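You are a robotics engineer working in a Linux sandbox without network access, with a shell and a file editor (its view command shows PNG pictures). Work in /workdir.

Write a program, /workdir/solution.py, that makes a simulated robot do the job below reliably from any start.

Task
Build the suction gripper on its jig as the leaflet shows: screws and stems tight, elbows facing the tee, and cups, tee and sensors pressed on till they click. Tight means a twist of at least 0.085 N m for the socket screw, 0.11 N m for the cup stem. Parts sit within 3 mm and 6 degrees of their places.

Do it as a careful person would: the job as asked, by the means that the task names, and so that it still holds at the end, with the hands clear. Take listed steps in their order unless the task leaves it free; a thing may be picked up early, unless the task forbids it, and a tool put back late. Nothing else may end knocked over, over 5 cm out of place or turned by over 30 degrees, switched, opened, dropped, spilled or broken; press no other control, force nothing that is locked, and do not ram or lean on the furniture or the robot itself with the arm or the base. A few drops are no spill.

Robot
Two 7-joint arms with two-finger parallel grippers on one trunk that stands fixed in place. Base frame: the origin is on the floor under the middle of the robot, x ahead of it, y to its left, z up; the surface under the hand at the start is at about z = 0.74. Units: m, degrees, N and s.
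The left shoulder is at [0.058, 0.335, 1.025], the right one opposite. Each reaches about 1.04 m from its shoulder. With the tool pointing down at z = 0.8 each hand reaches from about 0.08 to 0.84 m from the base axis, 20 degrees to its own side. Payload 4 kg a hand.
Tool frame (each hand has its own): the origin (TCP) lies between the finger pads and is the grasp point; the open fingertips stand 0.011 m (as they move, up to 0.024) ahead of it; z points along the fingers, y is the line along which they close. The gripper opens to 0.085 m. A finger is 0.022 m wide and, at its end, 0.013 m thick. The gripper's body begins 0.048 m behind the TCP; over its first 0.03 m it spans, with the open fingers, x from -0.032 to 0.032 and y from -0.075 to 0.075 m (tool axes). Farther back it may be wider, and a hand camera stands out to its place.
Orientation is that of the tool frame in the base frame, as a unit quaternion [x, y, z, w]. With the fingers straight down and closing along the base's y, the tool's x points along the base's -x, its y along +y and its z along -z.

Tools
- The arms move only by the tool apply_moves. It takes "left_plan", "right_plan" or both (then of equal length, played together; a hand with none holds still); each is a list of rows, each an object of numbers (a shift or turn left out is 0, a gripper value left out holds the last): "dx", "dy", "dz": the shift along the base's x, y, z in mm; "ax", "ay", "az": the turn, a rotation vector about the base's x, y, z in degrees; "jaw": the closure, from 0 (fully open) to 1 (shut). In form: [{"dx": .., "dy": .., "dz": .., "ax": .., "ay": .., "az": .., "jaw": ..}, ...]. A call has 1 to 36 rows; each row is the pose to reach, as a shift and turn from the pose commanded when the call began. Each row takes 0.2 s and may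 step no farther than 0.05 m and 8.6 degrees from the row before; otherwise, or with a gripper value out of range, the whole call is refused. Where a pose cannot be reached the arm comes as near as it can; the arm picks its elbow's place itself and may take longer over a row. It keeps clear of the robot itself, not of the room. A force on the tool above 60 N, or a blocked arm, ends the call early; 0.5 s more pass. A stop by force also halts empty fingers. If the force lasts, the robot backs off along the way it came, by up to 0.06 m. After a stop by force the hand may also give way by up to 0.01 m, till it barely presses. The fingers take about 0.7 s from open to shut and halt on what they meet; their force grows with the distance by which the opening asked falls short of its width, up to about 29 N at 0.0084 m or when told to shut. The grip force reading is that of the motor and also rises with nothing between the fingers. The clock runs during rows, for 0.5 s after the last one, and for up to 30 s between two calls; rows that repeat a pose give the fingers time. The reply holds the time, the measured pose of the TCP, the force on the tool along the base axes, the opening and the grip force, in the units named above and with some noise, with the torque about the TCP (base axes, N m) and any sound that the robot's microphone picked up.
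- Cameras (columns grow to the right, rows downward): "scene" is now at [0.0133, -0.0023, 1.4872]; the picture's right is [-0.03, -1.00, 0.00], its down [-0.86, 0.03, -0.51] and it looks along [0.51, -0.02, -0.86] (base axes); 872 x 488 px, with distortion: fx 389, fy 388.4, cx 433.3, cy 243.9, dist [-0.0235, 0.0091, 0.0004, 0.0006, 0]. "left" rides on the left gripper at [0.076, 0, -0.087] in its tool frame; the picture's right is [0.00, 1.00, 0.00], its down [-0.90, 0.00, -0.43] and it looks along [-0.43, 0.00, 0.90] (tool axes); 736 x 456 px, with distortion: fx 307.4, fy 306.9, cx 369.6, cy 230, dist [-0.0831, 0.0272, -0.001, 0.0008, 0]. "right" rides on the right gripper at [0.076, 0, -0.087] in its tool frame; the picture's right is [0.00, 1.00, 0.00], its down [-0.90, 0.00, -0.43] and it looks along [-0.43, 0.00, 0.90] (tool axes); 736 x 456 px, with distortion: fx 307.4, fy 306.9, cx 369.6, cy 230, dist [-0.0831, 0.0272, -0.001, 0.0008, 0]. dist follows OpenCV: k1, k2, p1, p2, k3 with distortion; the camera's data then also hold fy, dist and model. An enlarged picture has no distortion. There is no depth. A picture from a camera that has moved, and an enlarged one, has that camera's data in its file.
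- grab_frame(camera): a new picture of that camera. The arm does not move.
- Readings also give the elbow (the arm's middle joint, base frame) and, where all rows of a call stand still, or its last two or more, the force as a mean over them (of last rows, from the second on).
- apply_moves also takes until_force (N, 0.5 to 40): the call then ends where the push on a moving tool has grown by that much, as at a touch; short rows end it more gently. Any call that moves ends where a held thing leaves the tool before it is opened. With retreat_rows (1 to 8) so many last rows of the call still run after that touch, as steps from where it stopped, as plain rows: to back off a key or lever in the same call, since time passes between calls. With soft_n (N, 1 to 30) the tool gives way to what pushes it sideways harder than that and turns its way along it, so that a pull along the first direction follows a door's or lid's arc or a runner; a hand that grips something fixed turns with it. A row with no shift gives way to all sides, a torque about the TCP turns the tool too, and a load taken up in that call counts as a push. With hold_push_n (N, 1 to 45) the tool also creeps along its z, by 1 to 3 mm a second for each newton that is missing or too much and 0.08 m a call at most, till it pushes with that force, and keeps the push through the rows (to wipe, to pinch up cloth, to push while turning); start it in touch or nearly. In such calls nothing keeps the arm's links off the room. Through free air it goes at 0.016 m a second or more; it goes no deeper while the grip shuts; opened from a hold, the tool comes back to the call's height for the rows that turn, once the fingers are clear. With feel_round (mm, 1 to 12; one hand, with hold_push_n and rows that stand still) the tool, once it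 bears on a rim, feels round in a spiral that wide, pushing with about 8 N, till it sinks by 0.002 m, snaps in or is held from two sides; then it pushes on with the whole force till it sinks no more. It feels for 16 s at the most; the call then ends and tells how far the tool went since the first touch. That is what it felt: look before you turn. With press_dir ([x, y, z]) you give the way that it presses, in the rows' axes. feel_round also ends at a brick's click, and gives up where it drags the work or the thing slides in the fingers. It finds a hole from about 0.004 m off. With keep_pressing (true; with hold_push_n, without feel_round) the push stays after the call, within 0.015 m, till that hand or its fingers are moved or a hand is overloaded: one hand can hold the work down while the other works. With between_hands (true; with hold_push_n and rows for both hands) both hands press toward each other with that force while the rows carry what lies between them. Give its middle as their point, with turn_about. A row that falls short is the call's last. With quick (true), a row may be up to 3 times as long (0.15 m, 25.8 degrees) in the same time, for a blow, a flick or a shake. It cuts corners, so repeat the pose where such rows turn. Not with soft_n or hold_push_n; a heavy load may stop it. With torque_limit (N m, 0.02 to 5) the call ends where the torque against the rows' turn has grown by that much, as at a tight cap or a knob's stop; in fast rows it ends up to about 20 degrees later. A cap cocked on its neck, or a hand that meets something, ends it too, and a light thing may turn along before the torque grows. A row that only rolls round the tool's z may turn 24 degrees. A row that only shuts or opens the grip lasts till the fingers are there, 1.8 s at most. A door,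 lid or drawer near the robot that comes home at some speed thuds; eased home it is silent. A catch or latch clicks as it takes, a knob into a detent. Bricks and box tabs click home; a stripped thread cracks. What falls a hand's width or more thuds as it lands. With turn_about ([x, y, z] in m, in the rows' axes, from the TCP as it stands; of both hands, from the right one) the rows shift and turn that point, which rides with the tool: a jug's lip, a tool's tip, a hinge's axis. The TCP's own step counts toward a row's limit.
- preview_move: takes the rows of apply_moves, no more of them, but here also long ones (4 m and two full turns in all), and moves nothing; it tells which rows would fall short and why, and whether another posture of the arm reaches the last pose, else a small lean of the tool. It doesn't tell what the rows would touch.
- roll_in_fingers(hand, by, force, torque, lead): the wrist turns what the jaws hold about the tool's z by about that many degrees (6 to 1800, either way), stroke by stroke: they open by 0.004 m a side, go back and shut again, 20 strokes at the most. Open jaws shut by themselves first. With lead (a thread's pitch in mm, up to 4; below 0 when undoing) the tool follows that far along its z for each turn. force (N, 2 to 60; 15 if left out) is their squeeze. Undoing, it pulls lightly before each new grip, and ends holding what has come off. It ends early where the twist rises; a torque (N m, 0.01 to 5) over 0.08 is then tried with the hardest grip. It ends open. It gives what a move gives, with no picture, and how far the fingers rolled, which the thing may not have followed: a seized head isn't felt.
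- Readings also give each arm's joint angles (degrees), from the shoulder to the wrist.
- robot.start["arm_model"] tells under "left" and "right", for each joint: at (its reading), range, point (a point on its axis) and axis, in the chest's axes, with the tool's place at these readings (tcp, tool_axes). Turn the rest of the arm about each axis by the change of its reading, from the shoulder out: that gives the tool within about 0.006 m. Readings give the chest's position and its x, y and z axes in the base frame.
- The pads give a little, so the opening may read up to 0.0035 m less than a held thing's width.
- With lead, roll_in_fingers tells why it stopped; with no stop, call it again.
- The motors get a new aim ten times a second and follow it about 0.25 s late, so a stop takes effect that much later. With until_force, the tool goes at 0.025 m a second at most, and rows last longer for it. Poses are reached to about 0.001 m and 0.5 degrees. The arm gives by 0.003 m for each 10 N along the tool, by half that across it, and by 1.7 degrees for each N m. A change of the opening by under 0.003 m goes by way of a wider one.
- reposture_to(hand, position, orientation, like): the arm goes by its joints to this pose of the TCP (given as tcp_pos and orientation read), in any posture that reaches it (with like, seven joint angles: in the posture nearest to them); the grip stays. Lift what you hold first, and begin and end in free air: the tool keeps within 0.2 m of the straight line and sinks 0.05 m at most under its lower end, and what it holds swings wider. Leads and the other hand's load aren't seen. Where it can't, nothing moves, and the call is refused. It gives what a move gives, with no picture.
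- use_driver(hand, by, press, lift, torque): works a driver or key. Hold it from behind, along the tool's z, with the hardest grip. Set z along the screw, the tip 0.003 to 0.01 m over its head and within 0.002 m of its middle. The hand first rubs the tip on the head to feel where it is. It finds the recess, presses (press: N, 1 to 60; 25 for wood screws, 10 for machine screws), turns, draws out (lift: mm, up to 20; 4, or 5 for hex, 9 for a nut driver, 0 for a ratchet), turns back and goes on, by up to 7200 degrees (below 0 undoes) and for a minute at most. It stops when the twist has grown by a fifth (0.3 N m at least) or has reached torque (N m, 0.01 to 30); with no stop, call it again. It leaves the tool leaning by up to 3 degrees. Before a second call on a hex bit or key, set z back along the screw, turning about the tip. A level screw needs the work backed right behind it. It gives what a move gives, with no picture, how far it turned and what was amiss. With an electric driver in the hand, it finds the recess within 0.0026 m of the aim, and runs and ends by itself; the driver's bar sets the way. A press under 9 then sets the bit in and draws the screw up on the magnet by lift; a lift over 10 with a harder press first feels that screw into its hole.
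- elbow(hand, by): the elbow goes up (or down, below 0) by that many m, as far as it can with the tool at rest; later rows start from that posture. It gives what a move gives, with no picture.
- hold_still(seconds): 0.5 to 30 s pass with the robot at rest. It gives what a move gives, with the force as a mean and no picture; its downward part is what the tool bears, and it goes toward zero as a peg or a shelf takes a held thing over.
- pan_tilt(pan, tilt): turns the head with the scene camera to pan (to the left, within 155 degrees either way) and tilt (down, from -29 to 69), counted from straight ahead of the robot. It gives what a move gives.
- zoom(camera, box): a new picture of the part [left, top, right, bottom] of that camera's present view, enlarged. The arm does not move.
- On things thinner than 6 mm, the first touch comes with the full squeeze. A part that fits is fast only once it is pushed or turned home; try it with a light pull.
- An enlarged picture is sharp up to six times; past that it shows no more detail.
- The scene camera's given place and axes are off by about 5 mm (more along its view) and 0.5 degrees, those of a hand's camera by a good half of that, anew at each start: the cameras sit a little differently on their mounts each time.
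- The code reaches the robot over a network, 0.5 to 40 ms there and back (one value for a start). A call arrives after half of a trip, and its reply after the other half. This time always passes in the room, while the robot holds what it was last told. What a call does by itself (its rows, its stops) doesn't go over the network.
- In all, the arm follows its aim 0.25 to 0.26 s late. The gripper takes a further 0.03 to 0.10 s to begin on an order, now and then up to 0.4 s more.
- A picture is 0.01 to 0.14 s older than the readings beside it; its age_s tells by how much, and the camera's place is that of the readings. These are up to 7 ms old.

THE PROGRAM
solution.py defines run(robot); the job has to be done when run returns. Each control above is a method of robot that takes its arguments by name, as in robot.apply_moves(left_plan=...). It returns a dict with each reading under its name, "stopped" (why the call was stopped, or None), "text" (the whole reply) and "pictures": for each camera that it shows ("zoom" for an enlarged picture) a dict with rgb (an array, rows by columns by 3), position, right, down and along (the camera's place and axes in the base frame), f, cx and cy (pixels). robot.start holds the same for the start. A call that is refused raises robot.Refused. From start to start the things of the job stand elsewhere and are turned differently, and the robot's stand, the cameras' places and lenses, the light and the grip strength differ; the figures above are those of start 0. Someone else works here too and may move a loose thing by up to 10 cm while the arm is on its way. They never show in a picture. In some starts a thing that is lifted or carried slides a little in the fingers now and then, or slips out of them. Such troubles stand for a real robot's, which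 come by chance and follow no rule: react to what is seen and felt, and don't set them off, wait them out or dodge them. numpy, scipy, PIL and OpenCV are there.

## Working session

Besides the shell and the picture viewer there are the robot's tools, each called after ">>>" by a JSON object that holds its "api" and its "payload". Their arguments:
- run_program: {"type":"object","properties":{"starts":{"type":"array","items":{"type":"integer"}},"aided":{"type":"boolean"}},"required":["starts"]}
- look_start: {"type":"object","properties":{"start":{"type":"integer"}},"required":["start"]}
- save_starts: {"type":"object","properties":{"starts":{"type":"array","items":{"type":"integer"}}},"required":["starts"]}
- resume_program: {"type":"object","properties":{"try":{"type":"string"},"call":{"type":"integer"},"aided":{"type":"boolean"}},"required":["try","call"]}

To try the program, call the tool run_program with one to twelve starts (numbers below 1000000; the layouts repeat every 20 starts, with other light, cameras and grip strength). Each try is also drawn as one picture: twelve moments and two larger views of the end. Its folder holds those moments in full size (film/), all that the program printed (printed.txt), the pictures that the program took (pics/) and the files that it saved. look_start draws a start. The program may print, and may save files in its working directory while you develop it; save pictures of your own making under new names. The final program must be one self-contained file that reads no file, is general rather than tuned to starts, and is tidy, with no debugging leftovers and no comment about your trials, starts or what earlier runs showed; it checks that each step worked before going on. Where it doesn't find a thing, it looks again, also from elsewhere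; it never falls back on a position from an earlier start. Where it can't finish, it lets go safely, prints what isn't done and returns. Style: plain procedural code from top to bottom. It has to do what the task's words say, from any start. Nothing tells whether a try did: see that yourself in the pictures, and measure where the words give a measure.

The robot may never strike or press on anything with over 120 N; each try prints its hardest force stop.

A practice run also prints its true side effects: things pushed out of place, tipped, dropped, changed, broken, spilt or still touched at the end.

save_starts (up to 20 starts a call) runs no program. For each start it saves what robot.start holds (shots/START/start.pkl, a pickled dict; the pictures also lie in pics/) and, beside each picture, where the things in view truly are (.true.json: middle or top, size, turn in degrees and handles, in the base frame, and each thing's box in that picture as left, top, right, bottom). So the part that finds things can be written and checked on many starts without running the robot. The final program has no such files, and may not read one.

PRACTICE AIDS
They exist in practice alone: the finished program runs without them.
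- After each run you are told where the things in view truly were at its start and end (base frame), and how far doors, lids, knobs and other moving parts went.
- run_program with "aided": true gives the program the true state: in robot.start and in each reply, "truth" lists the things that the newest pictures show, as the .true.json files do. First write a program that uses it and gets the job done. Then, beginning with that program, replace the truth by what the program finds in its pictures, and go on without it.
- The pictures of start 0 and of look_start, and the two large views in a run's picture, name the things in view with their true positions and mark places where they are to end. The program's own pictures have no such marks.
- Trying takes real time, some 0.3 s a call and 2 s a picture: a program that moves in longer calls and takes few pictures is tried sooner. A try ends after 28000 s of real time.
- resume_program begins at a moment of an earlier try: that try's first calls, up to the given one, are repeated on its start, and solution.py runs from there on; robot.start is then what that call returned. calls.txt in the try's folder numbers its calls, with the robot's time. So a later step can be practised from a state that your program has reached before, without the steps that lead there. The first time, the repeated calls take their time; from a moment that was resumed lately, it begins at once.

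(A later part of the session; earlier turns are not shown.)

```bash
cd /workdir && cat src/c_vision.py src/d_arms.py
```

```text
# ---------------------------------------------------------------- finding shapes in pictures

HUES = {RED: (5, 20, 0.4), GREEN: (140, 40, 0.3), BLUE: (213, 25, 0.42), BRASS: (40, 35, 0.2), ORANGE: (26, 18, 0.45)}


def project(picture, points):
    local = carried(inv(picture["camera"]), points)
    return local[..., :2] / np.maximum(local[..., 2:], 1.0) * picture["f"] + picture["centre"]


def sampled(image, pixels, border=cv2.BORDER_CONSTANT):
    pixels = np.clip(pixels, -9999, 9999).astype(np.float32)
    return cv2.remap(image, pixels[..., 0], pixels[..., 1], cv2.INTER_LINEAR, borderMode=border)


def pixels_per_mm(picture, point):
    return picture["f"] / max(carried(inv(picture["camera"]), point)[2], 1.0)


def drawn(picture, edges, frame):
    """Where these edges fall in the picture, and their directions there."""
    pixels = project(picture, carried(frame, edges[:, :3]))
    return pixels, unit(project(picture, carried(frame, edges[:, :3] + 0.1 * edges[:, 3:6])) - pixels)


def within(picture, pixels, margin=4):
    return ((pixels > margin) & (pixels < np.array(picture["rgb"].shape[1::-1]) - margin)).all(-1)


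def tones(picture):
    if "tones" not in picture:
        picture["tones"] = cv2.GaussianBlur(np.sqrt(picture["rgb"].astype(np.float32) + 4), (0, 0), 1.0)
    return picture["tones"]


def edge_field(picture, blur):
    """For each pixel, the doubled direction of the edges near it, weak ones counting almost as strong ones."""
    if "field" not in picture:
        across, along = (cv2.Sobel(tones(picture), cv2.CV_32F, *order) / 8 for order in ((1, 0), (0, 1)))
        field = np.dstack([(across ** 2 - along ** 2).sum(2), 2 * (across * along).sum(2)])
        strength = np.sqrt(norm(field, axis=2, keepdims=True)) + 1e-6
        picture["field"] = field / (strength * (strength + 0.25))
    return cv2.GaussianBlur(picture["field"], (0, 0), blur) * np.float32(np.hypot(1, blur / 2))


def colour_map(picture, colour):
    """How well each pixel fits that colour, from 0 to 1."""
    if colour not in picture:
        smooth = cv2.GaussianBlur(picture["rgb"].astype(np.float32) / 255, (0, 0), 0.8)
        hue, saturation, value = cv2.split(cv2.cvtColor(smooth, cv2.COLOR_RGB2HSV))
        if colour == DARK:
            match = np.clip((0.55 - value / np.percentile(value, 75)) / 0.15, 0, 1)
        else:
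            wanted, width, least = HUES[colour]
            match = np.clip(2 - 2 * abs(wrapped(hue - wanted)) / width, 0, 1) * np.clip((saturation - least) / 0.15, 0, 1)
        picture[colour] = match.astype(np.float32)
    return picture[colour]


def searched(picture, shape, guesses, shifts, step, screen=NOTHING):
    """Tries each guess at each shift. Gives for each shift how well its best guess fits the picture, and which it is."""
    eye, view = picture["camera"][:3, 3], inv(picture["camera"])
    centre = carried(guesses[0], middle(shape))
    field = edge_field(picture, max(0.5 * step * pixels_per_mm(picture, centre + shifts.mean(0)), 0.7))
    cells = np.unique(np.round((shifts - shifts.mean(0)) / (0.15 * norm(centre + shifts.mean(0) - eye))),
                      axis=0, return_inverse=True)[1].ravel()
    scores = np.zeros((len(shifts), len(guesses)))
    for cell in range(cells.max() + 1):
        mean = shifts[cells == cell].mean(0)
        moves = ((shifts[cells == cell] - mean) @ view[:3, :3].T).astype(np.float32)[:, None]

        def swept(points):
            local = carried(view @ frame, points).astype(np.float32) + moves
            return local[..., :2] * (np.float32(picture["f"]) / np.maximum(local[..., 2:], 1)) + picture["centre"]

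        for i, guess in enumerate(guesses):
            frame = nudged(guess, mean)
            edges = outline(shape, frame, eye, screen, 140)
            pixels, directions = drawn(picture, edges, frame)
            edges, directions = edges[within(picture, pixels, -20)], directions[within(picture, pixels, -20)]
            if len(edges) < 10:
                continue
            doubled = np.c_[directions[:, 1] ** 2 - directions[:, 0] ** 2, -2 * directions[:, 0] * directions[:, 1]]
            score = (sampled(field, swept(edges[:, :3])) * doubled).sum((1, 2)) / max(len(edges), 30)
            skin = coloured_skin(shape, frame, eye, screen)
            matches = [sampled(colour_map(picture, colour), swept(skin[skin[:, 6] == colour, :3])).mean(1)
                       for colour in np.unique(skin[:, 6])]
            fit = np.mean(matches, 0) if matches else float((shape["skin"][:, 6] == PLAIN).all())
            scores[cells == cell, i] = score * (0.25 + 0.75 * fit)
    return scores.max(1), scores.argmax(1)


def coloured_skin(shape, frame, eye, screen):
    own_eye = carried(inv(frame), eye)
    skin = shape["skin"][shape["skin"][:, 6] != PLAIN]
    skin = thinned(skin[(unit(own_eye - skin[:, :3]) * skin[:, 3:6]).sum(1) > 0.25], 60)
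    skin = skin[in_sight(skin[:, :3], own_eye, shape["planes"])]
    return skin[in_sight(carried(frame, skin[:, :3]), eye, screen["planes"])]


def best_match(picture, shape, guesses, shifts, step, screen=NOTHING):
    scores, choices = searched(picture, shape, guesses, shifts, step, screen)
    return nudged(guesses[choices[scores.argmax()]], shifts[scores.argmax()]), scores.max()


def edge_offsets(picture, pixels, directions, reach):
    """How far beside each pixel the picture has an edge of that direction, and whether it has one."""
    normals = directions[:, ::-1] * (1, -1)
    steps = np.arange(-reach - 2, reach + 2.01, 0.5)
    line = pixels[:, None] + steps[None, :, None] * normals[:, None]
    profile = sum(sampled(tones(picture), line + aside * directions[:, None], cv2.BORDER_REPLICATE)
                  for aside in (-3, -1.5, 0, 1.5, 3)) / 5
    slope = 2 * norm(ndimage.gaussian_filter1d(profile, 1.2, axis=1, order=1, mode="nearest"), axis=2)
    before, here, after = slope[:, 3:-5], slope[:, 4:-4], slope[:, 5:-3]
    merit = np.where((here >= before) & (here >= after) & (here > 0.07), here / (here + 0.3), 0)
    best = np.argmax(merit * np.exp(-(steps[4:-4] / reach) ** 2), axis=1)
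    rows = np.arange(len(pixels))
    before, here, after = before[rows, best], here[rows, best], after[rows, best]
    offsets = steps[4:-4][best] + 0.25 * (before - after) / np.minimum(before - 2 * here + after, -1e-6)
    return offsets, normals, merit[rows, best] * within(picture, pixels)


def fitted(pictures, shape, guess, slack, screen=NOTHING, reach=2.0, prior=None):
    """Moves the shape from the guess on to the edges in the pictures.

    slack holds how far it may be from the prior: three shifts and three turns along the outer axes.
    Gives the pose, and the share of the shape's visible edges that the pictures bear out.
    """
    prior = guess if prior is None else prior
    slack = np.maximum(np.array(slack, float), 1e-3)
    frame, share = guess, 0.0
    for stage in (1.0, 0.6, 0.35, 0.15, 0.0):
        rows, wants, merits, widths = [], [], [], []
        for picture in pictures:
            edges = outline(shape, frame, picture["camera"][:3, 3], screen, 900)
            pixels, directions = drawn(picture, edges, frame)
            shown = within(picture, pixels)
            if shown.sum() < 6:
                continue
            edges, pixels, directions = edges[shown], pixels[shown], directions[shown]
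            points = carried(frame, edges[:, :3])
            scale = pixels_per_mm(picture, points.mean(0))
            width = max(stage * reach * scale, 0.45 * scale, 2.0)
            offsets, normals, merit = edge_offsets(picture, pixels, directions, np.ceil(width))
            pull = np.stack([((project(picture, points + axis * 0.01) - pixels) * normals).sum(1) * 100
                             for axis in np.eye(3)], 1)
            rows.append(np.c_[pull, np.radians(np.cross(points - frame[:3, 3], pull))])
            wants.append(offsets)
            merits.append(merit)
            widths.append(np.full(len(merit), width))
        if not rows:
            return guess, 0.0
        rows, wants, merits, widths = (np.concatenate(item) for item in (rows, wants, merits, widths))
        astray = np.r_[frame[:3, 3] - prior[:3, 3], turn_between(prior, frame)]
        step = np.zeros(6)
        for _ in range(8):
            weights = merits / (1 + (3 * (wants - rows @ step) / widths) ** 2) ** 2 / widths ** 2
            weights *= min(1.0, 150 / len(weights))
            step = np.linalg.solve(rows.T * weights @ rows + np.diag(slack ** -2),
                                   rows.T * weights @ wants - astray / slack ** 2)
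        frame = nudged(frame, step[:3], step[3:])
        share = float(np.mean(np.minimum(merits * 2.5, 1) * (np.abs(wants - rows @ step) < widths - 0.9)))
    return frame, share


# ---------------------------------------------------------------- the arms

HANDS = ("left", "right")
SIDE = dict(left=1, right=-1)
OTHER = dict(left="right", right="left")
WIDE = 85.0
TRAVEL = 965.0
AIMS = {}


def act(control, **arguments):
    reply = getattr(STATE["robot"], control)(**arguments)
    if "left_tcp_pos" in reply:
        STATE["reading"] = reply
    for line in reply["text"].splitlines():
        if "heard" in line and ("snap" in line or "click" in line):
            STATE["clicked"] = True
    return reply


def reading(hand, name):
    return np.array(STATE["reading"][f"{hand}_{name}"], float)


def measured(hand):
    result = pose(*reading(hand, "tcp_pos") * 1000)
    result[:3, :3] = Rotation.from_quat(reading(hand, "orientation")).as_matrix()
    return result


def note_aim(hand, aim=None, doubt=None):
    """Keeps track of the pose last commanded, which lies nearer to the truth than a reading does.

    After a stop it is only known from the readings; doubt is its variance in square mm.
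    """
    now = measured(hand)
    if aim is None or norm(now[:3, 3] - aim[:3, 3]) > 5 or norm(turn_between(now, aim)) > 2:
        AIMS[hand] = now, 0.4
    else:
        doubt = AIMS[hand][1] if doubt is None else doubt
        gain = doubt / (doubt + 0.6)
        AIMS[hand] = nudged(aim, gain * (now[:3, 3] - aim[:3, 3])), doubt * (1 - gain)


def tool(hand):
    """The best estimate of the tool's pose."""
    aim, doubt = AIMS[hand]
    now = measured(hand)
    return nudged(now, (aim[:3, 3] - now[:3, 3]) * 0.4 / (doubt + 0.6))


def opening(hand):
    return float(reading(hand, "opening")) * 1000


def downward(x, y, z, yaw):
    return pose(x, y, z, yaw, 180)


def tool_yaw(frame):
    return heading(frame[:3, 1]) - 90


def tip(width):
    """How far the fingertips stand ahead of the tool's origin at this opening."""
    return np.sqrt(57.15 ** 2 - (width / 2 - 5.9) ** 2) - 32.77


def rectangle(x, inner, outer, z):
    return np.array([[-x, inner, z], [x, inner, z], [x, outer, z], [-x, outer, z]], float)


@functools.lru_cache
def gripper(width):
    """The hand as a shape in its tool frame."""
    inner, end = width / 2, tip(width)
    finger = joined(box(-11, 11, inner, inner + 14, end - 8, end),
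                    prism(rectangle(11, inner, inner + 36, end - 32), rectangle(11, inner, inner + 14, end - 8)),
                    prism(rectangle(20, inner, 79, -35), rectangle(20, inner, inner + 36, max(end - 31, -34))),
                    box(-20, 20, inner, 79, -48, -35))
    return joined(finger, placed(finger, pose(yaw=180)), box(-38, 38, -76, 76, -140, -48),
                  box(-55, -38, -40, 40, -140, -55), box(38, 100, -22, 22, -140, -82), box(-55, 55, -55, 55, -290, -140))


def fingers(width):
    """The two fingers alone, which is all of the hand that can hide things from its camera."""
    return dict(NOTHING, planes=gripper(round(width, 1))["planes"][:8])


def jaw(width):
    return float(np.clip((85.3 - width) / 85.7, 0, 1))


def posture(hand, goal, margin=8):
    """Joint angles that reach the pose with the elbow up and a little outward and a margin for the wrist, or None."""
    model = STATE["robot"].start["arm_model"][hand]
    joints = np.array(model["point"]) * 1000
    upper, fore = norm(joints[3] - joints[1]), norm(joints[5] - joints[3])
    shoulder = joints[1] + np.array(STATE["robot"].start["chest position"]) * 1000
    span = goal[:3, 3] - goal[:3, 2] * norm(np.array(model["tcp"]) * 1000 - joints[5]) - shoulder
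    if not abs(upper - fore) + 1 < norm(span) < upper + fore - 12:
        return None
    bend = 180 - np.degrees(np.arccos((upper ** 2 + fore ** 2 - span @ span) / (2 * upper * fore)))
    lift = np.degrees(np.arcsin(fore * np.sin(np.radians(bend)) / norm(span)))
    limits = np.array(model["range"]) + np.outer((4, 4, 4, 2, 4, 4, margin), (1, -1))
    for swivel in (20, 35, 5, 50, -10):
        arm = Rotation.from_euler("ZYZ", [heading(span), angle_between(span, (0, 0, 1)), -SIDE[hand] * swivel],
                                  degrees=True) * Rotation.from_euler("y", -lift, degrees=True)
        wrist = (arm * Rotation.from_euler("y", bend, degrees=True)).inv() * Rotation.from_matrix(goal[:3, :3])
        angles = np.r_[arm.as_euler("ZYZ", degrees=True), bend, wrist.as_euler("ZYZ", degrees=True) + (0, 0, 180)]
        angles = wrapped(angles * (-SIDE[hand], 1, SIDE[hand], 1, SIDE[hand], 1, SIDE[hand]))
        if (angles > limits[:, 0]).all() and (angles < limits[:, 1]).all():
            return angles
    return None


def row(shift=(0, 0, 0), turn=(0, 0, 0), width=None):
    result = dict(zip(("dx", "dy", "dz", "ax", "ay", "az"), map(float, (*shift, *turn))))
    return result if width is None else dict(result, jaw=jaw(width))


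def play(hand, rows, **options):
    reply = act("apply_moves", **{f"{hand}_plan": rows}, **options)
    last = [rows[-1][key] for key in ("dx", "dy", "dz", "ax", "ay", "az")]
    if reply["stopped"] or {"hold_push_n", "turn_about"} & set(options):
        note_aim(hand)
    elif any(last):
        note_aim(hand, nudged(AIMS[hand][0], last[:3], last[3:]))
    return reply


def route(start, goal, step=40.0, spin=0.0):
    """The poses on the straight way to the goal. A wide spin tells which way round to turn."""
    spin = spin + turn_between(nudged(start, turn=(0, 0, spin)), goal)[2] if abs(spin) > 90 else 0.0
    rest = turn_between(nudged(start, turn=(0, 0, spin)), goal)
    shift = goal[:3, 3] - start[:3, 3]
    count = int(max(norm(shift) / step, (abs(spin) + norm(rest)) / 8.2)) + 1
    return [nudged(nudged(start, turn=(0, 0, spin * part)), shift * part, rest * part)
            for part in np.arange(1, count + 1) / count]


def follow(hand, poses, width=None, **options):
    """Moves the tool through the poses, and gives the last reply."""
    poses = list(poses)
    while True:
        start, rows = AIMS[hand][0], []
        while poses and len(rows) < 36 and norm(turn_between(start, poses[0])) < 170:
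            frame = poses.pop(0)
            rows.append(row(frame[:3, 3] - start[:3, 3], turn_between(start, frame), width))
        reply = play(hand, rows, **options)
        if reply["stopped"] or not poses:
            return reply


def glide(hand, *stations, width=None, step=40.0, **options):
    """Moves the tool straight from station to station."""
    poses = []
    for start, goal in zip((AIMS[hand][0], *stations), stations):
        poses += route(start, goal, step) + [goal] * ("until_force" not in options)
    return follow(hand, poses, width, **options)


def arrived(hand, goal, shift=3.0, turn=2.0):
    return norm(tool(hand)[:3, 3] - goal[:3, 3]) < shift and norm(turn_between(tool(hand), goal)) < turn


def swing(hand, goal):
    """Goes through free air by the joints, which also brings the elbow back to its place."""
    angles = posture(hand, goal)
    try:
        act("reposture_to", hand=hand, position=(goal[:3, 3] / 1000).tolist(),
            orientation=Rotation.from_matrix(goal[:3, :3]).as_quat().tolist(),
            **({} if angles is None else dict(like=angles.tolist())))
        note_aim(hand, goal, 0.0)
    except STATE["robot"].Refused:
        glide(hand, goal)


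def aloft(hand, frame):
    """The pose at the height for travel, drawn in toward the robot as far as the arm's reach demands."""
    frame = at_height(frame, max(TRAVEL, frame[2, 3]))
    inward = unit(np.array([60, 335 * SIDE[hand], frame[2, 3]]) - frame[:3, 3])
    nearer = (nudged(frame, inward * step) for step in range(0, 91, 15))
    return next((near for near in nearer if posture(hand, near, 0) is not None), frame)


def rise(hand):
    if tool(hand)[2, 3] < TRAVEL - 10:
        glide(hand, aloft(hand, tool(hand)))


def park(hand):
    goal = downward(370, 450 * SIDE[hand], 980, 30 * SIDE[hand])
    if not arrived(hand, goal, 10, 10):
        rise(hand)
        swing(hand, goal)


def travel(hand, goal, width):
    """Brings the empty hand to a pose from above, with the other hand out of the way."""
    park(OTHER[hand])
    rise(hand)
    swing(hand, aloft(hand, goal))
    glide(hand, goal, width=width)
    return arrived(hand, goal)


def set_opening(hand, width):
    """Opens or shuts the fingers; 0 gives the hardest grip."""
    play(hand, [row(width=width if width else -1)])
    return opening(hand)


# ---------------------------------------------------------------- the cameras

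NOMINAL_MOUNT = pose(76, 0, -87, pitch=-25.52) @ pose(yaw=90)
MOUNTS = dict(left=NOMINAL_MOUNT, right=NOMINAL_MOUNT, scene=np.eye(4))
FINGER_MARKS = ((11, 1.52, -25, 11, 1.52, 4), (11, 6.55, -25, 11, 6.55, 4), (11, 1.5, -26.5, 11, 7, -26.5),
                (-11, 0, -20, -11, 0, 2), (-6, 0, 11, 6, 0, 11))


def camera_pose(data):
    result = np.eye(4)
    result[:3] = np.c_[data["right"], data["down"], data["along"], np.array(data["position"]) * 1000]
    return result


def photo(camera, point=None, span=None):
    """A picture without distortion; with a point, enlarged till it shows about span mm from top to bottom there."""
    lens = STATE["robot"].start["pictures"][camera]
    size = np.array(lens["rgb"].shape[1::-1], float)
    middle, half = size / 2, size / 2
    if point is not None:
        local = carried(inv(tool(camera) @ MOUNTS[camera] if camera in HANDS else camera_pose(lens)), point)
        aside = local[:2] / local[2]
        half = size / 2 * np.clip(span / local[2] * lens["f"] / size[1], 1 / 6, 1)
        middle = aside * (1 + lens.get("dist", [0])[0] * min(aside @ aside, 1)) * lens["f"] + (lens["cx"], lens["cy"])
        middle = np.clip(middle, half, size - half)
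    data = act("zoom", camera=camera, box=[*(middle - half).tolist(), *(middle + half).tolist()])["pictures"]["zoom"]
    picture = dict(rgb=np.asarray(data["rgb"]), f=data["f"], centre=np.array([data["cx"], data["cy"]]), source=camera)
    if camera not in HANDS:
        return dict(picture, camera=MOUNTS[camera] @ camera_pose(data))
    holder = camera_pose(data) @ inv(NOMINAL_MOUNT)
    holder = nudged(holder, (tool(camera)[:3, 3] - holder[:3, 3]) * 0.7, turn_between(holder, tool(camera)) / 2)
    return dict(picture, tool=holder, camera=holder @ MOUNTS[camera], opening=opening(camera))


def hiding(picture, point, without=(), radius=120):
    """What may stand in the way in this picture of the place."""
    near = others(point, radius, without)
    hand = picture["source"]
    return joined(near, placed(fingers(picture["opening"]), picture["tool"])) if hand in HANDS else near


def calibrate(hand):
    """Finds where the hand's camera really sits, from the edges of the open fingers in its pictures."""
    inner = opening(hand) / 2
    marks = both(lambda s: lines((1, 0, -1), 1.0, *(((x0, s * (inner + y0), z0), (x1, s * (inner + y1), z1))
                 for x0, y0, z0, x1, y1, z1 in FINGER_MARKS)))
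    lens = pose(*NOMINAL_MOUNT[:3, 3])
    marks = placed(marks, inv(lens))
    pictures = [dict(photo(hand, carried(tool(hand), (4, side * (inner + 3), -8)), 42), camera=NOMINAL_MOUNT)
                for side in (-1, 1)]
    shifts = np.vstack([grid(11, 0.8) + (0, 0, z) for z in np.arange(-14, 14.1, 0.8)])
    scores = sum(searched(picture, marks, [lens], shifts, 0.8)[0] for picture in pictures)
    seen, share = fitted(pictures, marks, nudged(lens, shifts[scores.argmax()]), (4, 4, 4, 0.3, 0.3, 0.3),
                         reach=1.0, prior=lens)
    MOUNTS[hand] = lens @ inv(seen) @ NOMINAL_MOUNT
    return share
```

```bash
cd /workdir && cat src/e_survey.py src/f_grips.py
```

```text
# ---------------------------------------------------------------- finding the things

def overview():
    """Enlarged pictures of the whole work area from the head, with both arms out of the way."""
    for hand in HANDS:
        park(hand)
    return [photo("scene", point, 330) for point in STATE["views"]]


def work_area(step):
    ticks = np.meshgrid(np.arange(-215, 300, step), np.arange(-440, 480, step), [0.0])
    return np.array(ticks).reshape(3, -1).T + STATE["views"][1]


def size_of(kind):
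    return norm(np.ptp(SHAPES[kind]["corners"], axis=0))


def search_step(kind):
    return 4.0 if size_of(kind) > 75 else 2.5


def near_marks(picture, marks, places, reach):
    """Tells for each place whether the picture has a marked pixel within reach of it."""
    apart = cv2.distanceTransform((~marks).astype(np.uint8), cv2.DIST_L2, 3)
    columns, rows = np.clip(project(picture, places + (0, 0, 5)), 0, np.array(marks.shape[::-1]) - 1).astype(int).T
    return apart[rows, columns] < reach * pixels_per_mm(picture, places.mean(0))


def changes(picture, before):
    now, then = (cv2.GaussianBlur(tones(item), (0, 0), 1.0) for item in (picture, before))
    change = norm(now * np.median(then / now, axis=(0, 1)) - then, axis=2)
    return change > max(0.8, 4 * np.median(change))


def sightings(kind, pictures, points, step, fallen=True, before=None, count=4):
    """The likeliest poses of such a part near these points, the best first, each with its score and its picture."""
    shape = SHAPES[kind]
    guesses = ways_to_rest(kind, np.degrees(2.6 * step / size_of(kind)), fallen)
    places = free_places(kind, points)
    colours = [colour for colour in shape["skin"][:, 6] if colour != PLAIN]
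    nearest = np.argmin([norm(project(picture, places) / picture["rgb"].shape[1::-1] - 0.5, axis=1)
                         for picture in pictures], axis=0)
    found = []
    for i, picture in enumerate(pictures):
        shifts = places[(nearest == i) & within(picture, project(picture, places))]
        if len(shifts) and colours:
            shifts = shifts[near_marks(picture, colour_map(picture, colours[0]) > 0.3, shifts, 45 if kind in PINS else 12)]
        if len(shifts) and before:
            shifts = shifts[near_marks(picture, changes(picture, before[i]), shifts, 6)]
        if len(shifts):
            screen = hiding(picture, shifts.mean(0), radius=400)
            scores, choices = searched(picture, shape, guesses, shifts, step, screen)
            for _ in range(4 * count):
                best = scores.argmax()
                frame = nudged(guesses[choices[best]], shifts[best])
                if in_sight(carried(frame, shape["corners"]), picture["camera"][:3, 3], screen["planes"]).mean() > 0.4:
                    found.append((scores[best], frame, picture))
                scores[(norm(shifts - shifts[best], axis=1) < 8 * step) & (abs(shifts[:, 2] - shifts[best, 2]) < 3)] = 0
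    return sorted((item for item in found if item[0] > 0.15), key=lambda item: -item[0])[:count]


def centred(kind, frame):
    """The part's shape about its middle, and the pose of that middle."""
    centre = pose(*middle(SHAPES[kind]))
    return placed(SHAPES[kind], inv(centre)), frame @ centre


def fitted_part(pictures, kind, frame, slack, screen, reach=2.0):
    shape, guess = centred(kind, frame)
    seen, share = fitted(pictures, shape, guess, slack, screen, reach)
    return seen @ inv(guess) @ frame, share


def find_fixture(name, picture, centre, yaws, radius, step):
    guesses = [pose(*centre[:2], TABLE, yaw) for yaw in yaws]
    frame, _ = best_match(picture, SHAPES[name], guesses, grid(radius, step), step)
    frame, share = fitted([picture], SHAPES[name], frame, (2 * step, 2 * step, 0, 0, 0, 4), reach=step)
    put(name, frame)
    return share > 0.3


def measure_fixture(name, hand):
    """Looks at the jig or the tray from close by."""
    frame = THINGS[name]
    travel(hand, downward(*frame[:2, 3] + (15, 0), TRAVEL - 30, 0), WIDE)
    picture = photo(hand, frame[:3, 3], 300)
    screen = hiding(picture, frame[:3, 3], [name])
    frame, _ = best_match(picture, SHAPES[name], [nudged(frame, turn=(0, 0, a)) for a in (-2, 0, 2)], grid(30, 2), 2, screen)
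    frame, share = fitted([picture], SHAPES[name], frame, (3, 3, 0, 0, 0, 2), screen)
    put(name, frame)
    return share > 0.4


def find_loose_parts(pictures):
    for name in ("bar", "block", "cup 1", "cup 2", "elbow 1", "elbow 2", "spacer 1", "spacer 2"):
        kind = kind_of(name)
        step, best = search_step(kind), 0.2
        for score, frame, picture in sightings(kind, pictures, work_area(step), step, False):
            frame = at_height(frame, TABLE + 16) if kind == "bar" else frame
            screen = others(frame[:3, 3], 120, [name])
            frame, share = fitted_part([picture], kind, frame, (6, 6, 0, 0, 0, 8), screen, 1.5 * step)
            if score * share > best:
                best = score * share
                put(name, frame)
        if name == "bar" and name in THINGS:
            put("rest", at_height(THINGS["bar"], TABLE))


def survey():
    """Sets up the cameras and finds all things. Tells whether the jig and the tray were found."""
    for hand in HANDS:
        park(hand)
        set_opening(hand, WIDE)
        calibrate(hand)
    MOUNTS["scene"] = np.eye(4)
    wide, near = photo("scene"), photo("scene", (450, 0, TABLE), 620)
    if not find_fixture("jig", near, (450, 0), range(60, 121, 5), 260, 6):
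        return False
    if not find_fixture("tray", near, THINGS["jig"][:2, 3] + (40, 230), range(-44, 45, 4), 150, 6):
        return False
    STATE["views"] = [THINGS["jig"][:3, 3] + (55, y, 0) for y in (-270, 0, 270)]
    pictures = overview()
    rough = THINGS["jig"][:3, 3] + THINGS["tray"][:3, 3]
    if not (measure_fixture("tray", "left") and measure_fixture("jig", "left")):
        return False

    centre = pose(*(THINGS["jig"][:3, 3] + THINGS["tray"][:3, 3]) / 2)
    known = placed(joined(BODIES["jig"], BODIES["tray"]), inv(centre))
    seen, _ = fitted([near, *pictures], known, pose(*rough / 2), (10, 10, 8, 0.5, 0.5, 0.7), reach=6)
    MOUNTS["scene"] = centre @ inv(seen)
    for picture in (wide, *pictures):
        picture["camera"] = MOUNTS["scene"] @ picture["camera"]
    STATE["overview"] = pictures

    note_assembly(THINGS["jig"])
    find_fixture("leaflet", wide, THINGS["jig"][:2, 3] + (270, 0), range(-30, 31, 3), 220, 8)
    put("neighbour", pose(*THINGS["jig"][:3, 3]))
    for name, slot in TRAY_SLOTS.items():
        put(name, THINGS["tray"] @ pose(*slot))
    find_loose_parts(pictures)
    return True


def look(hand, name):
    """Measures a part from close by, near where it was thought to be. Tells whether it is there."""
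    kind, centre = kind_of(name), BODIES[name]["centre"]
    picture = photo(hand, centre, min(size_of(kind) + 50, 190))
    screen = hiding(picture, centre, [name])
    shape, guess = centred(kind, THINGS[name])
    span = 0 if kind in ROUND and lean(guess) < 10 else 30 if kind == "stem" else 12
    turns = np.linspace(-span, span, 1 + 2 * int(span * size_of(kind) / 250))
    seen, score = best_match(picture, shape, [nudged(guess, turn=(0, 0, a)) for a in turns], grid(14, 1), 1, screen)
    seen, share = fitted([picture], shape, seen, (2, 2, 0, 0, 0, 8), screen, 1.5)
    if score < 0.25 or share < 0.45:
        return False
    put(name, seen @ inv(guess) @ THINGS[name])
    return True


def viewpoints(point):
    """Pairs of a hand and a pose from which its camera sees the place, from one side after another."""
    hand = "left" if point[1] > THINGS["jig"][1, 3] - 60 else "right"
    for yaw in (0, 90, 180, 45, 135, -90, -135):
        goal = downward(*point[:2], TRAVEL - 25, yaw * SIDE[hand]) @ pose(x=55)
        eye = carried(goal, MOUNTS[hand][:3, 3])
        if (posture(hand, goal) is not None and clearance(gripper(WIDE), goal) > 10
                and in_sight(np.array([point]), eye, others(point, 150)["planes"])[0]):
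            yield hand, goal


def examine(name, point, radius=20):
    """Looks at a place from two sides, and notes the part's pose if it lies there."""
    kind, pictures = kind_of(name), []
    for hand, goal in itertools.islice(viewpoints(point), 2):
        travel(hand, goal, WIDE)
        pictures.append(photo(hand, point, size_of(kind) + 2 * radius + 20))
    step, screen, found = search_step(kind) / 2, others(point, 150), []
    for picture in pictures:
        for score, guess, _ in sightings(kind, [picture], point + grid(radius, step), step, count=3):
            for slack, handicap in (((4, 4, 0, 0, 0, 10), 0), ((4, 4, 2, 8, 8, 10), 0.12)):
                frame, _ = fitted_part(pictures, kind, guess, slack, screen, 3 * step)
                share = np.mean([fitted_part([view], kind, frame, (1, 1, 0, 0, 0, 1), screen, 1.2)[1] for view in pictures])
                if score > 0.25 and share > 0.5 and clearance(SHAPES[kind], frame, ["tray"]) > -3:
                    found.append((share + 0.3 * score - handicap, frame))
    if found:
        put(name, max(found, key=lambda item: item[0])[1])
    return bool(found)


def sightings_from_hand(kind, point):
    for hand, goal in itertools.islice(viewpoints(point), 1):
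        travel(hand, goal, WIDE)
        step = search_step(kind)
        yield from sightings(kind, [photo(hand, point, 280)], point + grid(140, step), step, count=3)


def leads(kind, last):
    """Sightings of a part that has gone: near where it was last, from the head, and then from the hands all over."""
    yield from (item for item in sightings_from_hand(kind, last) if item[0] > 0.45)
    pictures, step = overview(), search_step(kind)
    for before in (STATE["overview"], None):
        yield from sightings(kind, pictures, work_area(step), step, before=before, count=3)
    for point in sorted(work_area(150) + (60, 60, 20), key=lambda point: norm(point - last)):
        yield from (item for item in sightings_from_hand(kind, point) if item[0] > 0.35)


def search(name, last):
    """Looks for a part that is not where it was. Tells whether it was found."""
    kind, tried = kind_of(name), []
    for _, frame, _ in leads(kind, last):
        point = carried(frame, middle(SHAPES[kind]))
        if all(norm(point - other) > 10 for other in tried):
            if examine(name, point):
                return True
            tried.append(point)
    return False


# ---------------------------------------------------------------- choosing a grip

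# use: what is to be done with the part once it is lifted; spare: how much wider the fingers are on their way to it.
Grip = collections.namedtuple("Grip", "use hand pose width spare")
AMPLE = 4.5


def room(shape, frame, without=()):
    """How much room the shape has at this pose, leaving aside a surface just under it."""
    if clearance(shape, frame, without, 1.0) < 0.3:
        return 0.0
    return clearance(shape, nudged(frame, (0, 0, 4)), without, AMPLE)


def roomiest(options, measure):
    """From pairs of a cost and an option: the cheapest option with ample room, or else the roomiest, or None."""
    best, most = None, 0.5
    for _, option in sorted(options, key=lambda pair: pair[0]):
        space = measure(option)
        if space > most + 0.3:
            best, most = option, space
        if most > AMPLE - 0.4:
            break
    return best


def wrist_cost(hand, name, angles):
    """Favours the middle of the wrist's range, or for a threaded part the end from which it has a long turn."""
    return 0.3 * abs(SIDE[hand] * angles[6] - (-120 if kind_of(name) in THREADS else 20))


def placing(hand, name, held, width):
    """The best way for the part to sit in this hand at its seat, as its turn about its own axis; None without one."""
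    kind, options = kind_of(name), []
    seat = seat_of(name, THREADS[kind].length if kind in THREADS else 0)
    for turn in range(0, 360, PARTS[kind].period):
        goal = seat @ pose(yaw=turn) @ inv(held)
        angles = posture(hand, goal, 20)
        if angles is not None:
            crosswise = 0 if kind in THREADS else 40 * abs(goal[:3, 1] @ seat[:3, 0])
            options.append((wrist_cost(hand, name, angles) + crosswise, turn))
    return roomiest(options, lambda turn: room(gripper(round(width) + 8), seat @ pose(yaw=turn) @ inv(held), [name]))


def hold_at(name, ends):
    """For fingertips at this pose: the tool's pose and the part's width between the pads; None if they get no hold."""
    x, y, z = carried(inv(ends), BODIES[name]["edges"][:, :3]).T
    touched, firm = y[(abs(x) < 11) & (z < 0)], y[(abs(x) < 9.5) & (z < -1.2)]
    if len(firm) and np.ptp(touched) - np.ptp(firm) < 0.25 and 5 < np.ptp(touched) < 68:
        return ends @ pose(0, (touched.max() + touched.min()) / 2, -tip(np.ptp(touched))), np.ptp(touched)
    return None


def holds_from_top(name):
    """The holds with which the part can be built in, each with its cost."""
    part = PARTS[kind_of(name)]
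    for closing in range(0, 360, part.closings):
        for aside in (0,) if kind_of(name) in THREADS else (0, -5, 5):
            ends = THINGS[name] @ pose(z=part.grip, yaw=closing, pitch=180) @ pose(x=aside)
            yield 15 * abs(aside), hold_at(name, ends)


def holds_from_above(name, point, directions, tilts, asides):
    """Holds round a point of the part that reach as deep as its support allows, each with its cost."""
    floor = BODIES[name]["corners"][:, 2].min() + 1.0
    for across in directions:
        if abs(across[2]) < 0.6:
            ahead = unit(across * across[2] - (0, 0, 1))
            level = np.vstack([np.c_[np.cross(across, ahead), across, ahead, point], (0, 0, 0, 1)])
            for tilt, aside in itertools.product(tilts, asides):
                ends = level @ pose(pitch=tilt) @ pose(x=aside)
                bite = min((ends[2, 3] - 11 * abs(ends[2, 0]) - 18 * abs(ends[2, 1]) - floor) / -ends[2, 2], 7.0)
                hold = hold_at(name, ends @ pose(z=bite)) or hold_at(name, ends @ pose(z=bite - 2))
                yield 0.4 * abs(tilt) + 3 * abs(aside) + 100 * abs(across[2]) + 4 * (7 - bite), hold


def closing_directions(name):
    step = min(PARTS[kind_of(name)].closings, 90)
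    return [(THINGS[name] @ pose(yaw=closing))[:3, 1] for closing in range(0, 360, step)]


def holds_for_hand_over(name):
    """Holds across the foot of a lying pin, which leave its top free for the other hand."""
    point = carried(THINGS[name], (0, 0, PARTS[kind_of(name)].grip - 15))
    return holds_from_above(name, point, closing_directions(name), (0,), (0,))


def tilt_to_set_down(kind, held):
    """The tool's tilt that lays a pin flat, or brings another part nearest to upright; and the angle still wanting."""
    tilts = np.arange(-50, 51, 5)
    wanting = np.array([abs(lean(pose(pitch=180 + tilt) @ held) - 90 * (kind in PINS)) for tilt in tilts])
    best = np.argmin(np.maximum(wanting, 5) + 0.05 * abs(tilts))
    return tilts[best], wanting[best]


def holds_to_set_down(name):
    kind, axis = kind_of(name), THINGS[name][:3, 2]
    asides = (0, -4, 4, -8, 8) + ((-45, 45) if kind == "bar" else ())
    directions = closing_directions(name)[::2 if PARTS[kind].closings < 90 else 1] + [axis, -axis]
    for cost, hold in holds_from_above(name, BODIES[name]["centre"], directions, range(-60, 61, 15), asides):
        if hold:
            yield cost + 2 * max(tilt_to_set_down(kind, inv(hold[0]) @ THINGS[name])[1], 15), hold


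def room_for(name, grip):
    """How much room the hand has for this grip, on its way there and, if it builds the part in, at the seat."""
    hand_open, space = gripper(round(grip.width + grip.spare)), AMPLE
    way = [grip.pose @ pose(z=-back) for back in (0, 35, 70)]
    for frame in (*way, nudged(way[-1], (0, 0, 50))):
        space = min(space, room(hand_open, frame, [name]))
        if not space:
            return 0.0
    if grip.use == "build in" and placing(grip.hand, name, inv(grip.pose) @ THINGS[name], grip.width) is None:
        return 0.0
    if posture(grip.hand, aloft(grip.hand, way[-1])) is None:
        return 0.0
    return min(space, room(gripper(round(grip.width)), grip.pose, [name]))


def choose_grip(name):
    """The best grip on the part as it lies, or None."""
    kind, tilt = kind_of(name), lean(THINGS[name])
    uses = [("build in", holds_from_top)] * int(tilt < 40)
    uses += [("hand over", holds_for_hand_over)] * int(kind in PINS and abs(tilt - 90) < 13)
    for use, holds in (*uses, ("set down", holds_to_set_down)):
        options = []
        for (cost, hold), hand in itertools.product(holds(name), HANDS):
            angles = posture(hand, hold[0], 15) if hold else None
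            if angles is not None:
                cost += wrist_cost(hand, name if use == "build in" else "bar", angles)
                cost += 0.5 * max(SIDE[hand] * (THINGS["jig"][1, 3] - 40 - hold[0][1, 3]), 0)
                options += [(cost + extra, Grip(use, hand, *hold, spare)) for spare, extra in ((14, 0), (7, 60))]
        grip = roomiest(options, lambda grip: room_for(name, grip))
        if grip:
            return grip
    return None
```

```bash
cd /workdir && cat src/g_handling.py src/z_run.py
```

```text
# ---------------------------------------------------------------- picking up and carrying

# The part in the fingers: its name, the hand, its pose in the tool's frame and its width between the pads.
LOAD = {}


def holding():
    hand = LOAD["hand"]
    return opening(hand) > max(LOAD["width"] - 4, 2.5) and reading(hand, "gripper_force") > 8


def load_pose():
    return tool(LOAD["hand"]) @ LOAD["pose"]


def load_shape():
    return joined(gripper(round(LOAD["width"])), placed(SHAPES[kind_of(LOAD["name"])], LOAD["pose"]))


def load_screen(picture):
    """What hides the scene from the camera of the hand that holds the part."""
    return placed(joined(fingers(picture["opening"]), placed(SHAPES[kind_of(LOAD["name"])], LOAD["pose"])), picture["tool"])


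def close_on(hand, width):
    """Shuts the fingers, and tells whether they met something of that width."""
    return max(width - 4, 2.5) < set_opening(hand, 0) < width + 3


def withdraw(hand, width, back=None):
    """Opens the fingers and draws the tool back along its own axis."""
    set_opening(hand, min(width, WIDE))
    glide(hand, AIMS[hand][0] @ pose(z=-(back or (70 if lean(tool(hand)) < 170 else 35))))


def pick(name, grip):
    """Looks at the part, grips it and lifts it. Tells whether it is in the hand."""
    hand, before = grip.hand, THINGS[name]
    far, near = grip.pose @ pose(z=-70), grip.pose @ pose(z=-35)
    if not travel(hand, far, grip.width + grip.spare):
        return False
    glide(hand, near)
    if not look(hand, name):
        forget(name)
        glide(hand, far)
        return False
    goal = THINGS[name] @ inv(before) @ grip.pose
    if norm(goal[:3, 3] - grip.pose[:3, 3]) > 6 or norm(turn_between(grip.pose, goal)) > 10:
        glide(hand, far)
        return False
    glide(hand, goal @ pose(z=-30))
    glide(hand, goal, step=5, until_force=6)
    if not (arrived(hand, goal) and close_on(hand, grip.width)):
        forget(name)
        withdraw(hand, grip.width + grip.spare)
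        return False
    held = inv(goal) @ THINGS[name]
    held = nudged(held, ((inv(tool(hand)) @ THINGS[name])[:3, 3] - held[:3, 3]) * (1, 0, 1))
    LOAD.update(name=name, hand=hand, pose=held, prior=held, width=grip.width)
    forget(name)
    way = (0, 0, 14) if lean(goal) > 170 else 60 * unit(np.array([0, 0, 0.2]) - goal[:3, 2])
    glide(hand, nudged(AIMS[hand][0], way), step=4, until_force=15)
    return True


def clear_height(shape, frame):
    """The lowest height, from the pose's own upward, at which the shape passes over all things."""
    z = frame[2, 3] + max(TABLE + 24 - carried(frame, shape["corners"])[:, 2].min(), 0)
    while z < TRAVEL + 40:
        space = clearance(shape, at_height(frame, z), enough=8)
        if space >= 8:
            break
        z += max(8 - space, 5)
    return z


def carry(goal):
    """Takes the held part to a pose of the tool, over the things on the way. Tells whether it got there."""
    hand, shape = LOAD["hand"], load_shape()
    for _ in range(3):
        angles = posture(hand, goal)
        if angles is None or not holding():
            return False
        start = AIMS[hand][0]
        spin = SIDE[hand] * (reading(hand, "joint angles") - angles)[[4, 6]].sum()
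        way = [start] + route(start, goal, 20, spin)
        heights = [clear_height(shape, at_height(frame, min(start[2, 3], goal[2, 3]))) for frame in way]
        heights = ndimage.maximum_filter1d(heights, 3, mode="nearest")
        heights = [max(heights - 25 * abs(np.arange(len(way)) - i)) for i in range(len(way))]
        way = [at_height(frame, z) for frame, z in zip(way, heights)]
        way[-1] = at_height(goal, max(heights[-1], goal[2, 3]))
        follow(hand, route(start, way[0], 20) + way[:-1] + route(way[-2], way[-1]) + route(way[-1], goal, 20))
        if arrived(hand, goal):
            return holding()
    return False


def measure_load(picture):
    """Finds how the part sits in the fingers from that hand's picture."""
    pads = pose(z=tip(LOAD["width"]) - 5)
    shape = placed(SHAPES[kind_of(LOAD["name"])], inv(pads) @ LOAD["prior"])
    view, screen = dict(picture, camera=MOUNTS[LOAD["hand"]]), fingers(picture["opening"])
    slack = (0.9, 0.25, 0.45, 0.5, 1.2, 3)
    seen, share = fitted([view], shape, LOAD["pose"] @ inv(LOAD["prior"]) @ pads, slack, screen, 1.5, pads)
    LOAD["pose"] = seen @ inv(pads) @ LOAD["prior"]
    if share < 0.45:
        shifts = np.array([(x, 0, z) for x in np.arange(-4, 4.1, 0.8) for z in np.arange(-6, 12, 0.8)])
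        guesses = [nudged(pads, turn=(0, a, 0)) for a in range(-24, 25, 3)]
        scores, choices = searched(view, shape, guesses, shifts, 0.8, screen)
        best = np.argmax(scores - 0.015 * abs(shifts[:, 0]) - 0.002 * abs(shifts[:, 2]) - 0.01 * abs(choices - 8))
        slid = nudged(guesses[choices[best]], shifts[best])
        seen, better = fitted([view], shape, slid, slack, screen, 1.5)
        if better > share + 0.25:
            LOAD.update(pose=seen @ inv(pads) @ LOAD["prior"], prior=slid @ inv(pads) @ LOAD["prior"])


def set_down():
    """Puts the held part on a free place of the mat, upright if it can, or flat if it is a pin."""
    name, hand, shape = LOAD["name"], LOAD["hand"], load_shape()
    kind, options = kind_of(name), []
    tilt, _ = tilt_to_set_down(kind, LOAD["pose"])
    reach = size_of(kind) / 2 + 35
    for x, y, turn in itertools.product(range(-50, 131, 45), range(-300, 301, 50), (0, 45, -45, 90, -90, 180)):
        goal = downward(*THINGS["jig"][:2, 3] + (x, y), 0, tool_yaw(tool(hand)) + turn) @ pose(pitch=tilt)
        goal = nudged(goal, (0, 0, TABLE + 1 - carried(goal, shape["corners"])[:, 2].min()))
        options.append((norm(goal[:3, 3] - tool(hand)[:3, 3]) + abs(turn), goal))
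    spot = turned((reach, 1), (reach, 30), step=4)
    goal = roomiest(options, lambda goal: posture(hand, goal, 20) is not None
                    and room(spot, pose(*(goal @ LOAD["pose"])[:2, 3], TABLE)) > 4
                    and min(room(shape, goal), room(shape, goal @ pose(z=-70))))
    if goal is not None and carry(nudged(goal, (0, 0, 10))):
        glide(hand, nudged(goal, (0, 0, -1.5)), step=1.5, until_force=3)
    point = carried(load_pose(), middle(SHAPES[kind]))
    withdraw(hand, LOAD["width"] + 16)
    return examine(name, np.array([*point[:2], TABLE + 8]), 30)


def meeting(name):
    """Poses at which the pin can pass to the other hand: the giver's, and the taker's in the pin's frame."""
    giver, part, options = LOAD["hand"], PARTS[kind_of(name)], []
    shape = load_shape()
    for x, y, z in itertools.product((40, 100, -10), (-190, -240, -140), range(90, 200, 20)):
        pin = pose(*THINGS["jig"][:3, 3] + (x, y, z), roll=45 * SIDE[giver])
        give = min((pin @ pose(yaw=spin) @ inv(LOAD["pose"]) for spin in range(0, 360, 5)), key=lambda frame: frame[2, 2])
        for closing in range(0, 360, max(part.closings, 90)):
            options.append((z + 0.1 * abs(x - 40) + 0.1 * abs(y + 190), (give, closing)))

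    def taking(closing):
        across = carried(inv(LOAD["pose"]), [(0, 0, 0), (0, 1, 0)])
        closing += 0 if name == "tee" else heading(across[1] - across[0])
        return pose(z=part.grip, yaw=closing, pitch=180) @ pose(z=-tip(top_width(name)))

    def space(option):
        give, take = option[0], option[0] @ LOAD["pose"] @ taking(option[1])
        if posture(giver, give, 15) is None or posture(OTHER[giver], take, 15) is None:
            return 0.0
        return min(clearance(shape, give), clearance(gripper(30), take), clearance(gripper(30), take @ pose(z=-60))) - 7.5

    best = roomiest(options, space)
    return best and (best[0], taking(best[1]))


def top_width(name):
    edges = SHAPES[kind_of(name)]["edges"]
    return np.ptp(edges[edges[:, 2] > PARTS[kind_of(name)].grip, 1])


def hand_over():
    """Passes a pin that is held across its foot to the other hand, which takes it by its top."""
    name, giver, taker = LOAD["name"], LOAD["hand"], OTHER[LOAD["hand"]]
    plan, width = meeting(name), top_width(name)
    if not plan or not carry(plan[0]):
        return False
    goal = load_pose() @ plan[1]
    swing(taker, aloft(taker, goal @ pose(z=-120)))
    glide(taker, goal @ pose(z=-120), goal @ pose(z=-35), width=width + 14)
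    if holding():
        glide(taker, goal, step=4, until_force=6)
    if not (holding() and arrived(taker, goal) and close_on(taker, width)):
        withdraw(taker, width + 14, 120)
        park(taker)
        return False
    withdraw(giver, LOAD["width"] + 12, 120)
    park(giver)
    LOAD.update(hand=taker, pose=inv(plan[1]), prior=inv(plan[1]), width=width)
    return True


# ---------------------------------------------------------------- the last touches

def pinch(place, width):
    """Shuts the fingers lightly across a thing, which swings it into line. The place is that of the fingertips."""
    goals = [(hand, place @ pose(yaw=yaw, pitch=180) @ pose(z=-tip(width))) for hand in HANDS for yaw in (0, 180)]
    for hand, goal in sorted(goals, key=lambda pair: -SIDE[pair[0]] * place[1, 3]):
        if posture(hand, goal) is not None and travel(hand, goal @ pose(z=-60), width + 18):
            glide(hand, goal, step=5, until_force=6)
            if arrived(hand, goal):
                set_opening(hand, width - 3)
            withdraw(hand, width + 18, 60)
            return


def askew(name):
    """By how much a part is turned from its place, or for the bar from the jig; None if it is not seen there."""
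    for hand, goal in itertools.islice(viewpoints(seat_of(name, 45)[:3, 3]), 4):
        travel(hand, goal, WIDE)
        frame = seen_on_assembly(view_of(hand, name), name)
        if is_home(name, frame):
            wanted = THINGS["jig"] if name == "bar" else seat_of(name)
            return wrapped(heading(frame[:3, 0]) - heading(wanted[:3, 0]), PARTS[kind_of(name)].period)
    return None


def line_up(name, allowed):
    """Turns the bar square to the jig, which leaves it some play, or an elbow to face the tee."""
    turn = askew(name)
    for _ in range(4):
        if turn is None or abs(turn) < allowed:
            break
        if name == "bar":
            pinch(THINGS["jig"] @ pose(84, 0, PARTS["bar"].seat + 2), 44)
        else:
            pinch(seat_of(name) @ pose(26, 0, 4), 12)
        turn = askew(name)
    if turn is None or abs(turn) > 1.7 * allowed:
        FLAWS.append(f"{name} could not be shown to be in line")


def build():
    if survey() and all(build_in(name) for name in STEPS):
        for name, allowed in (("bar", 0.8), ("elbow 1", 3), ("elbow 2", 3)):
            line_up(name, allowed)


def run(robot):
    STATE["robot"] = robot
    act("hold_still", seconds=0.5)
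    for hand in HANDS:
        note_aim(hand)
    try:
        build()
    except robot.Refused as refusal:
        FLAWS.append(f"a move was refused ({refusal})")
    if LOAD and holding():
        set_down()
    for hand in HANDS:
        park(hand)
    undone = FLAWS + [f"{name} is not built in" for name in STEPS if name not in BUILT]
    print("Not done: " + "; ".join(undone) if undone else "The gripper is built.")
```

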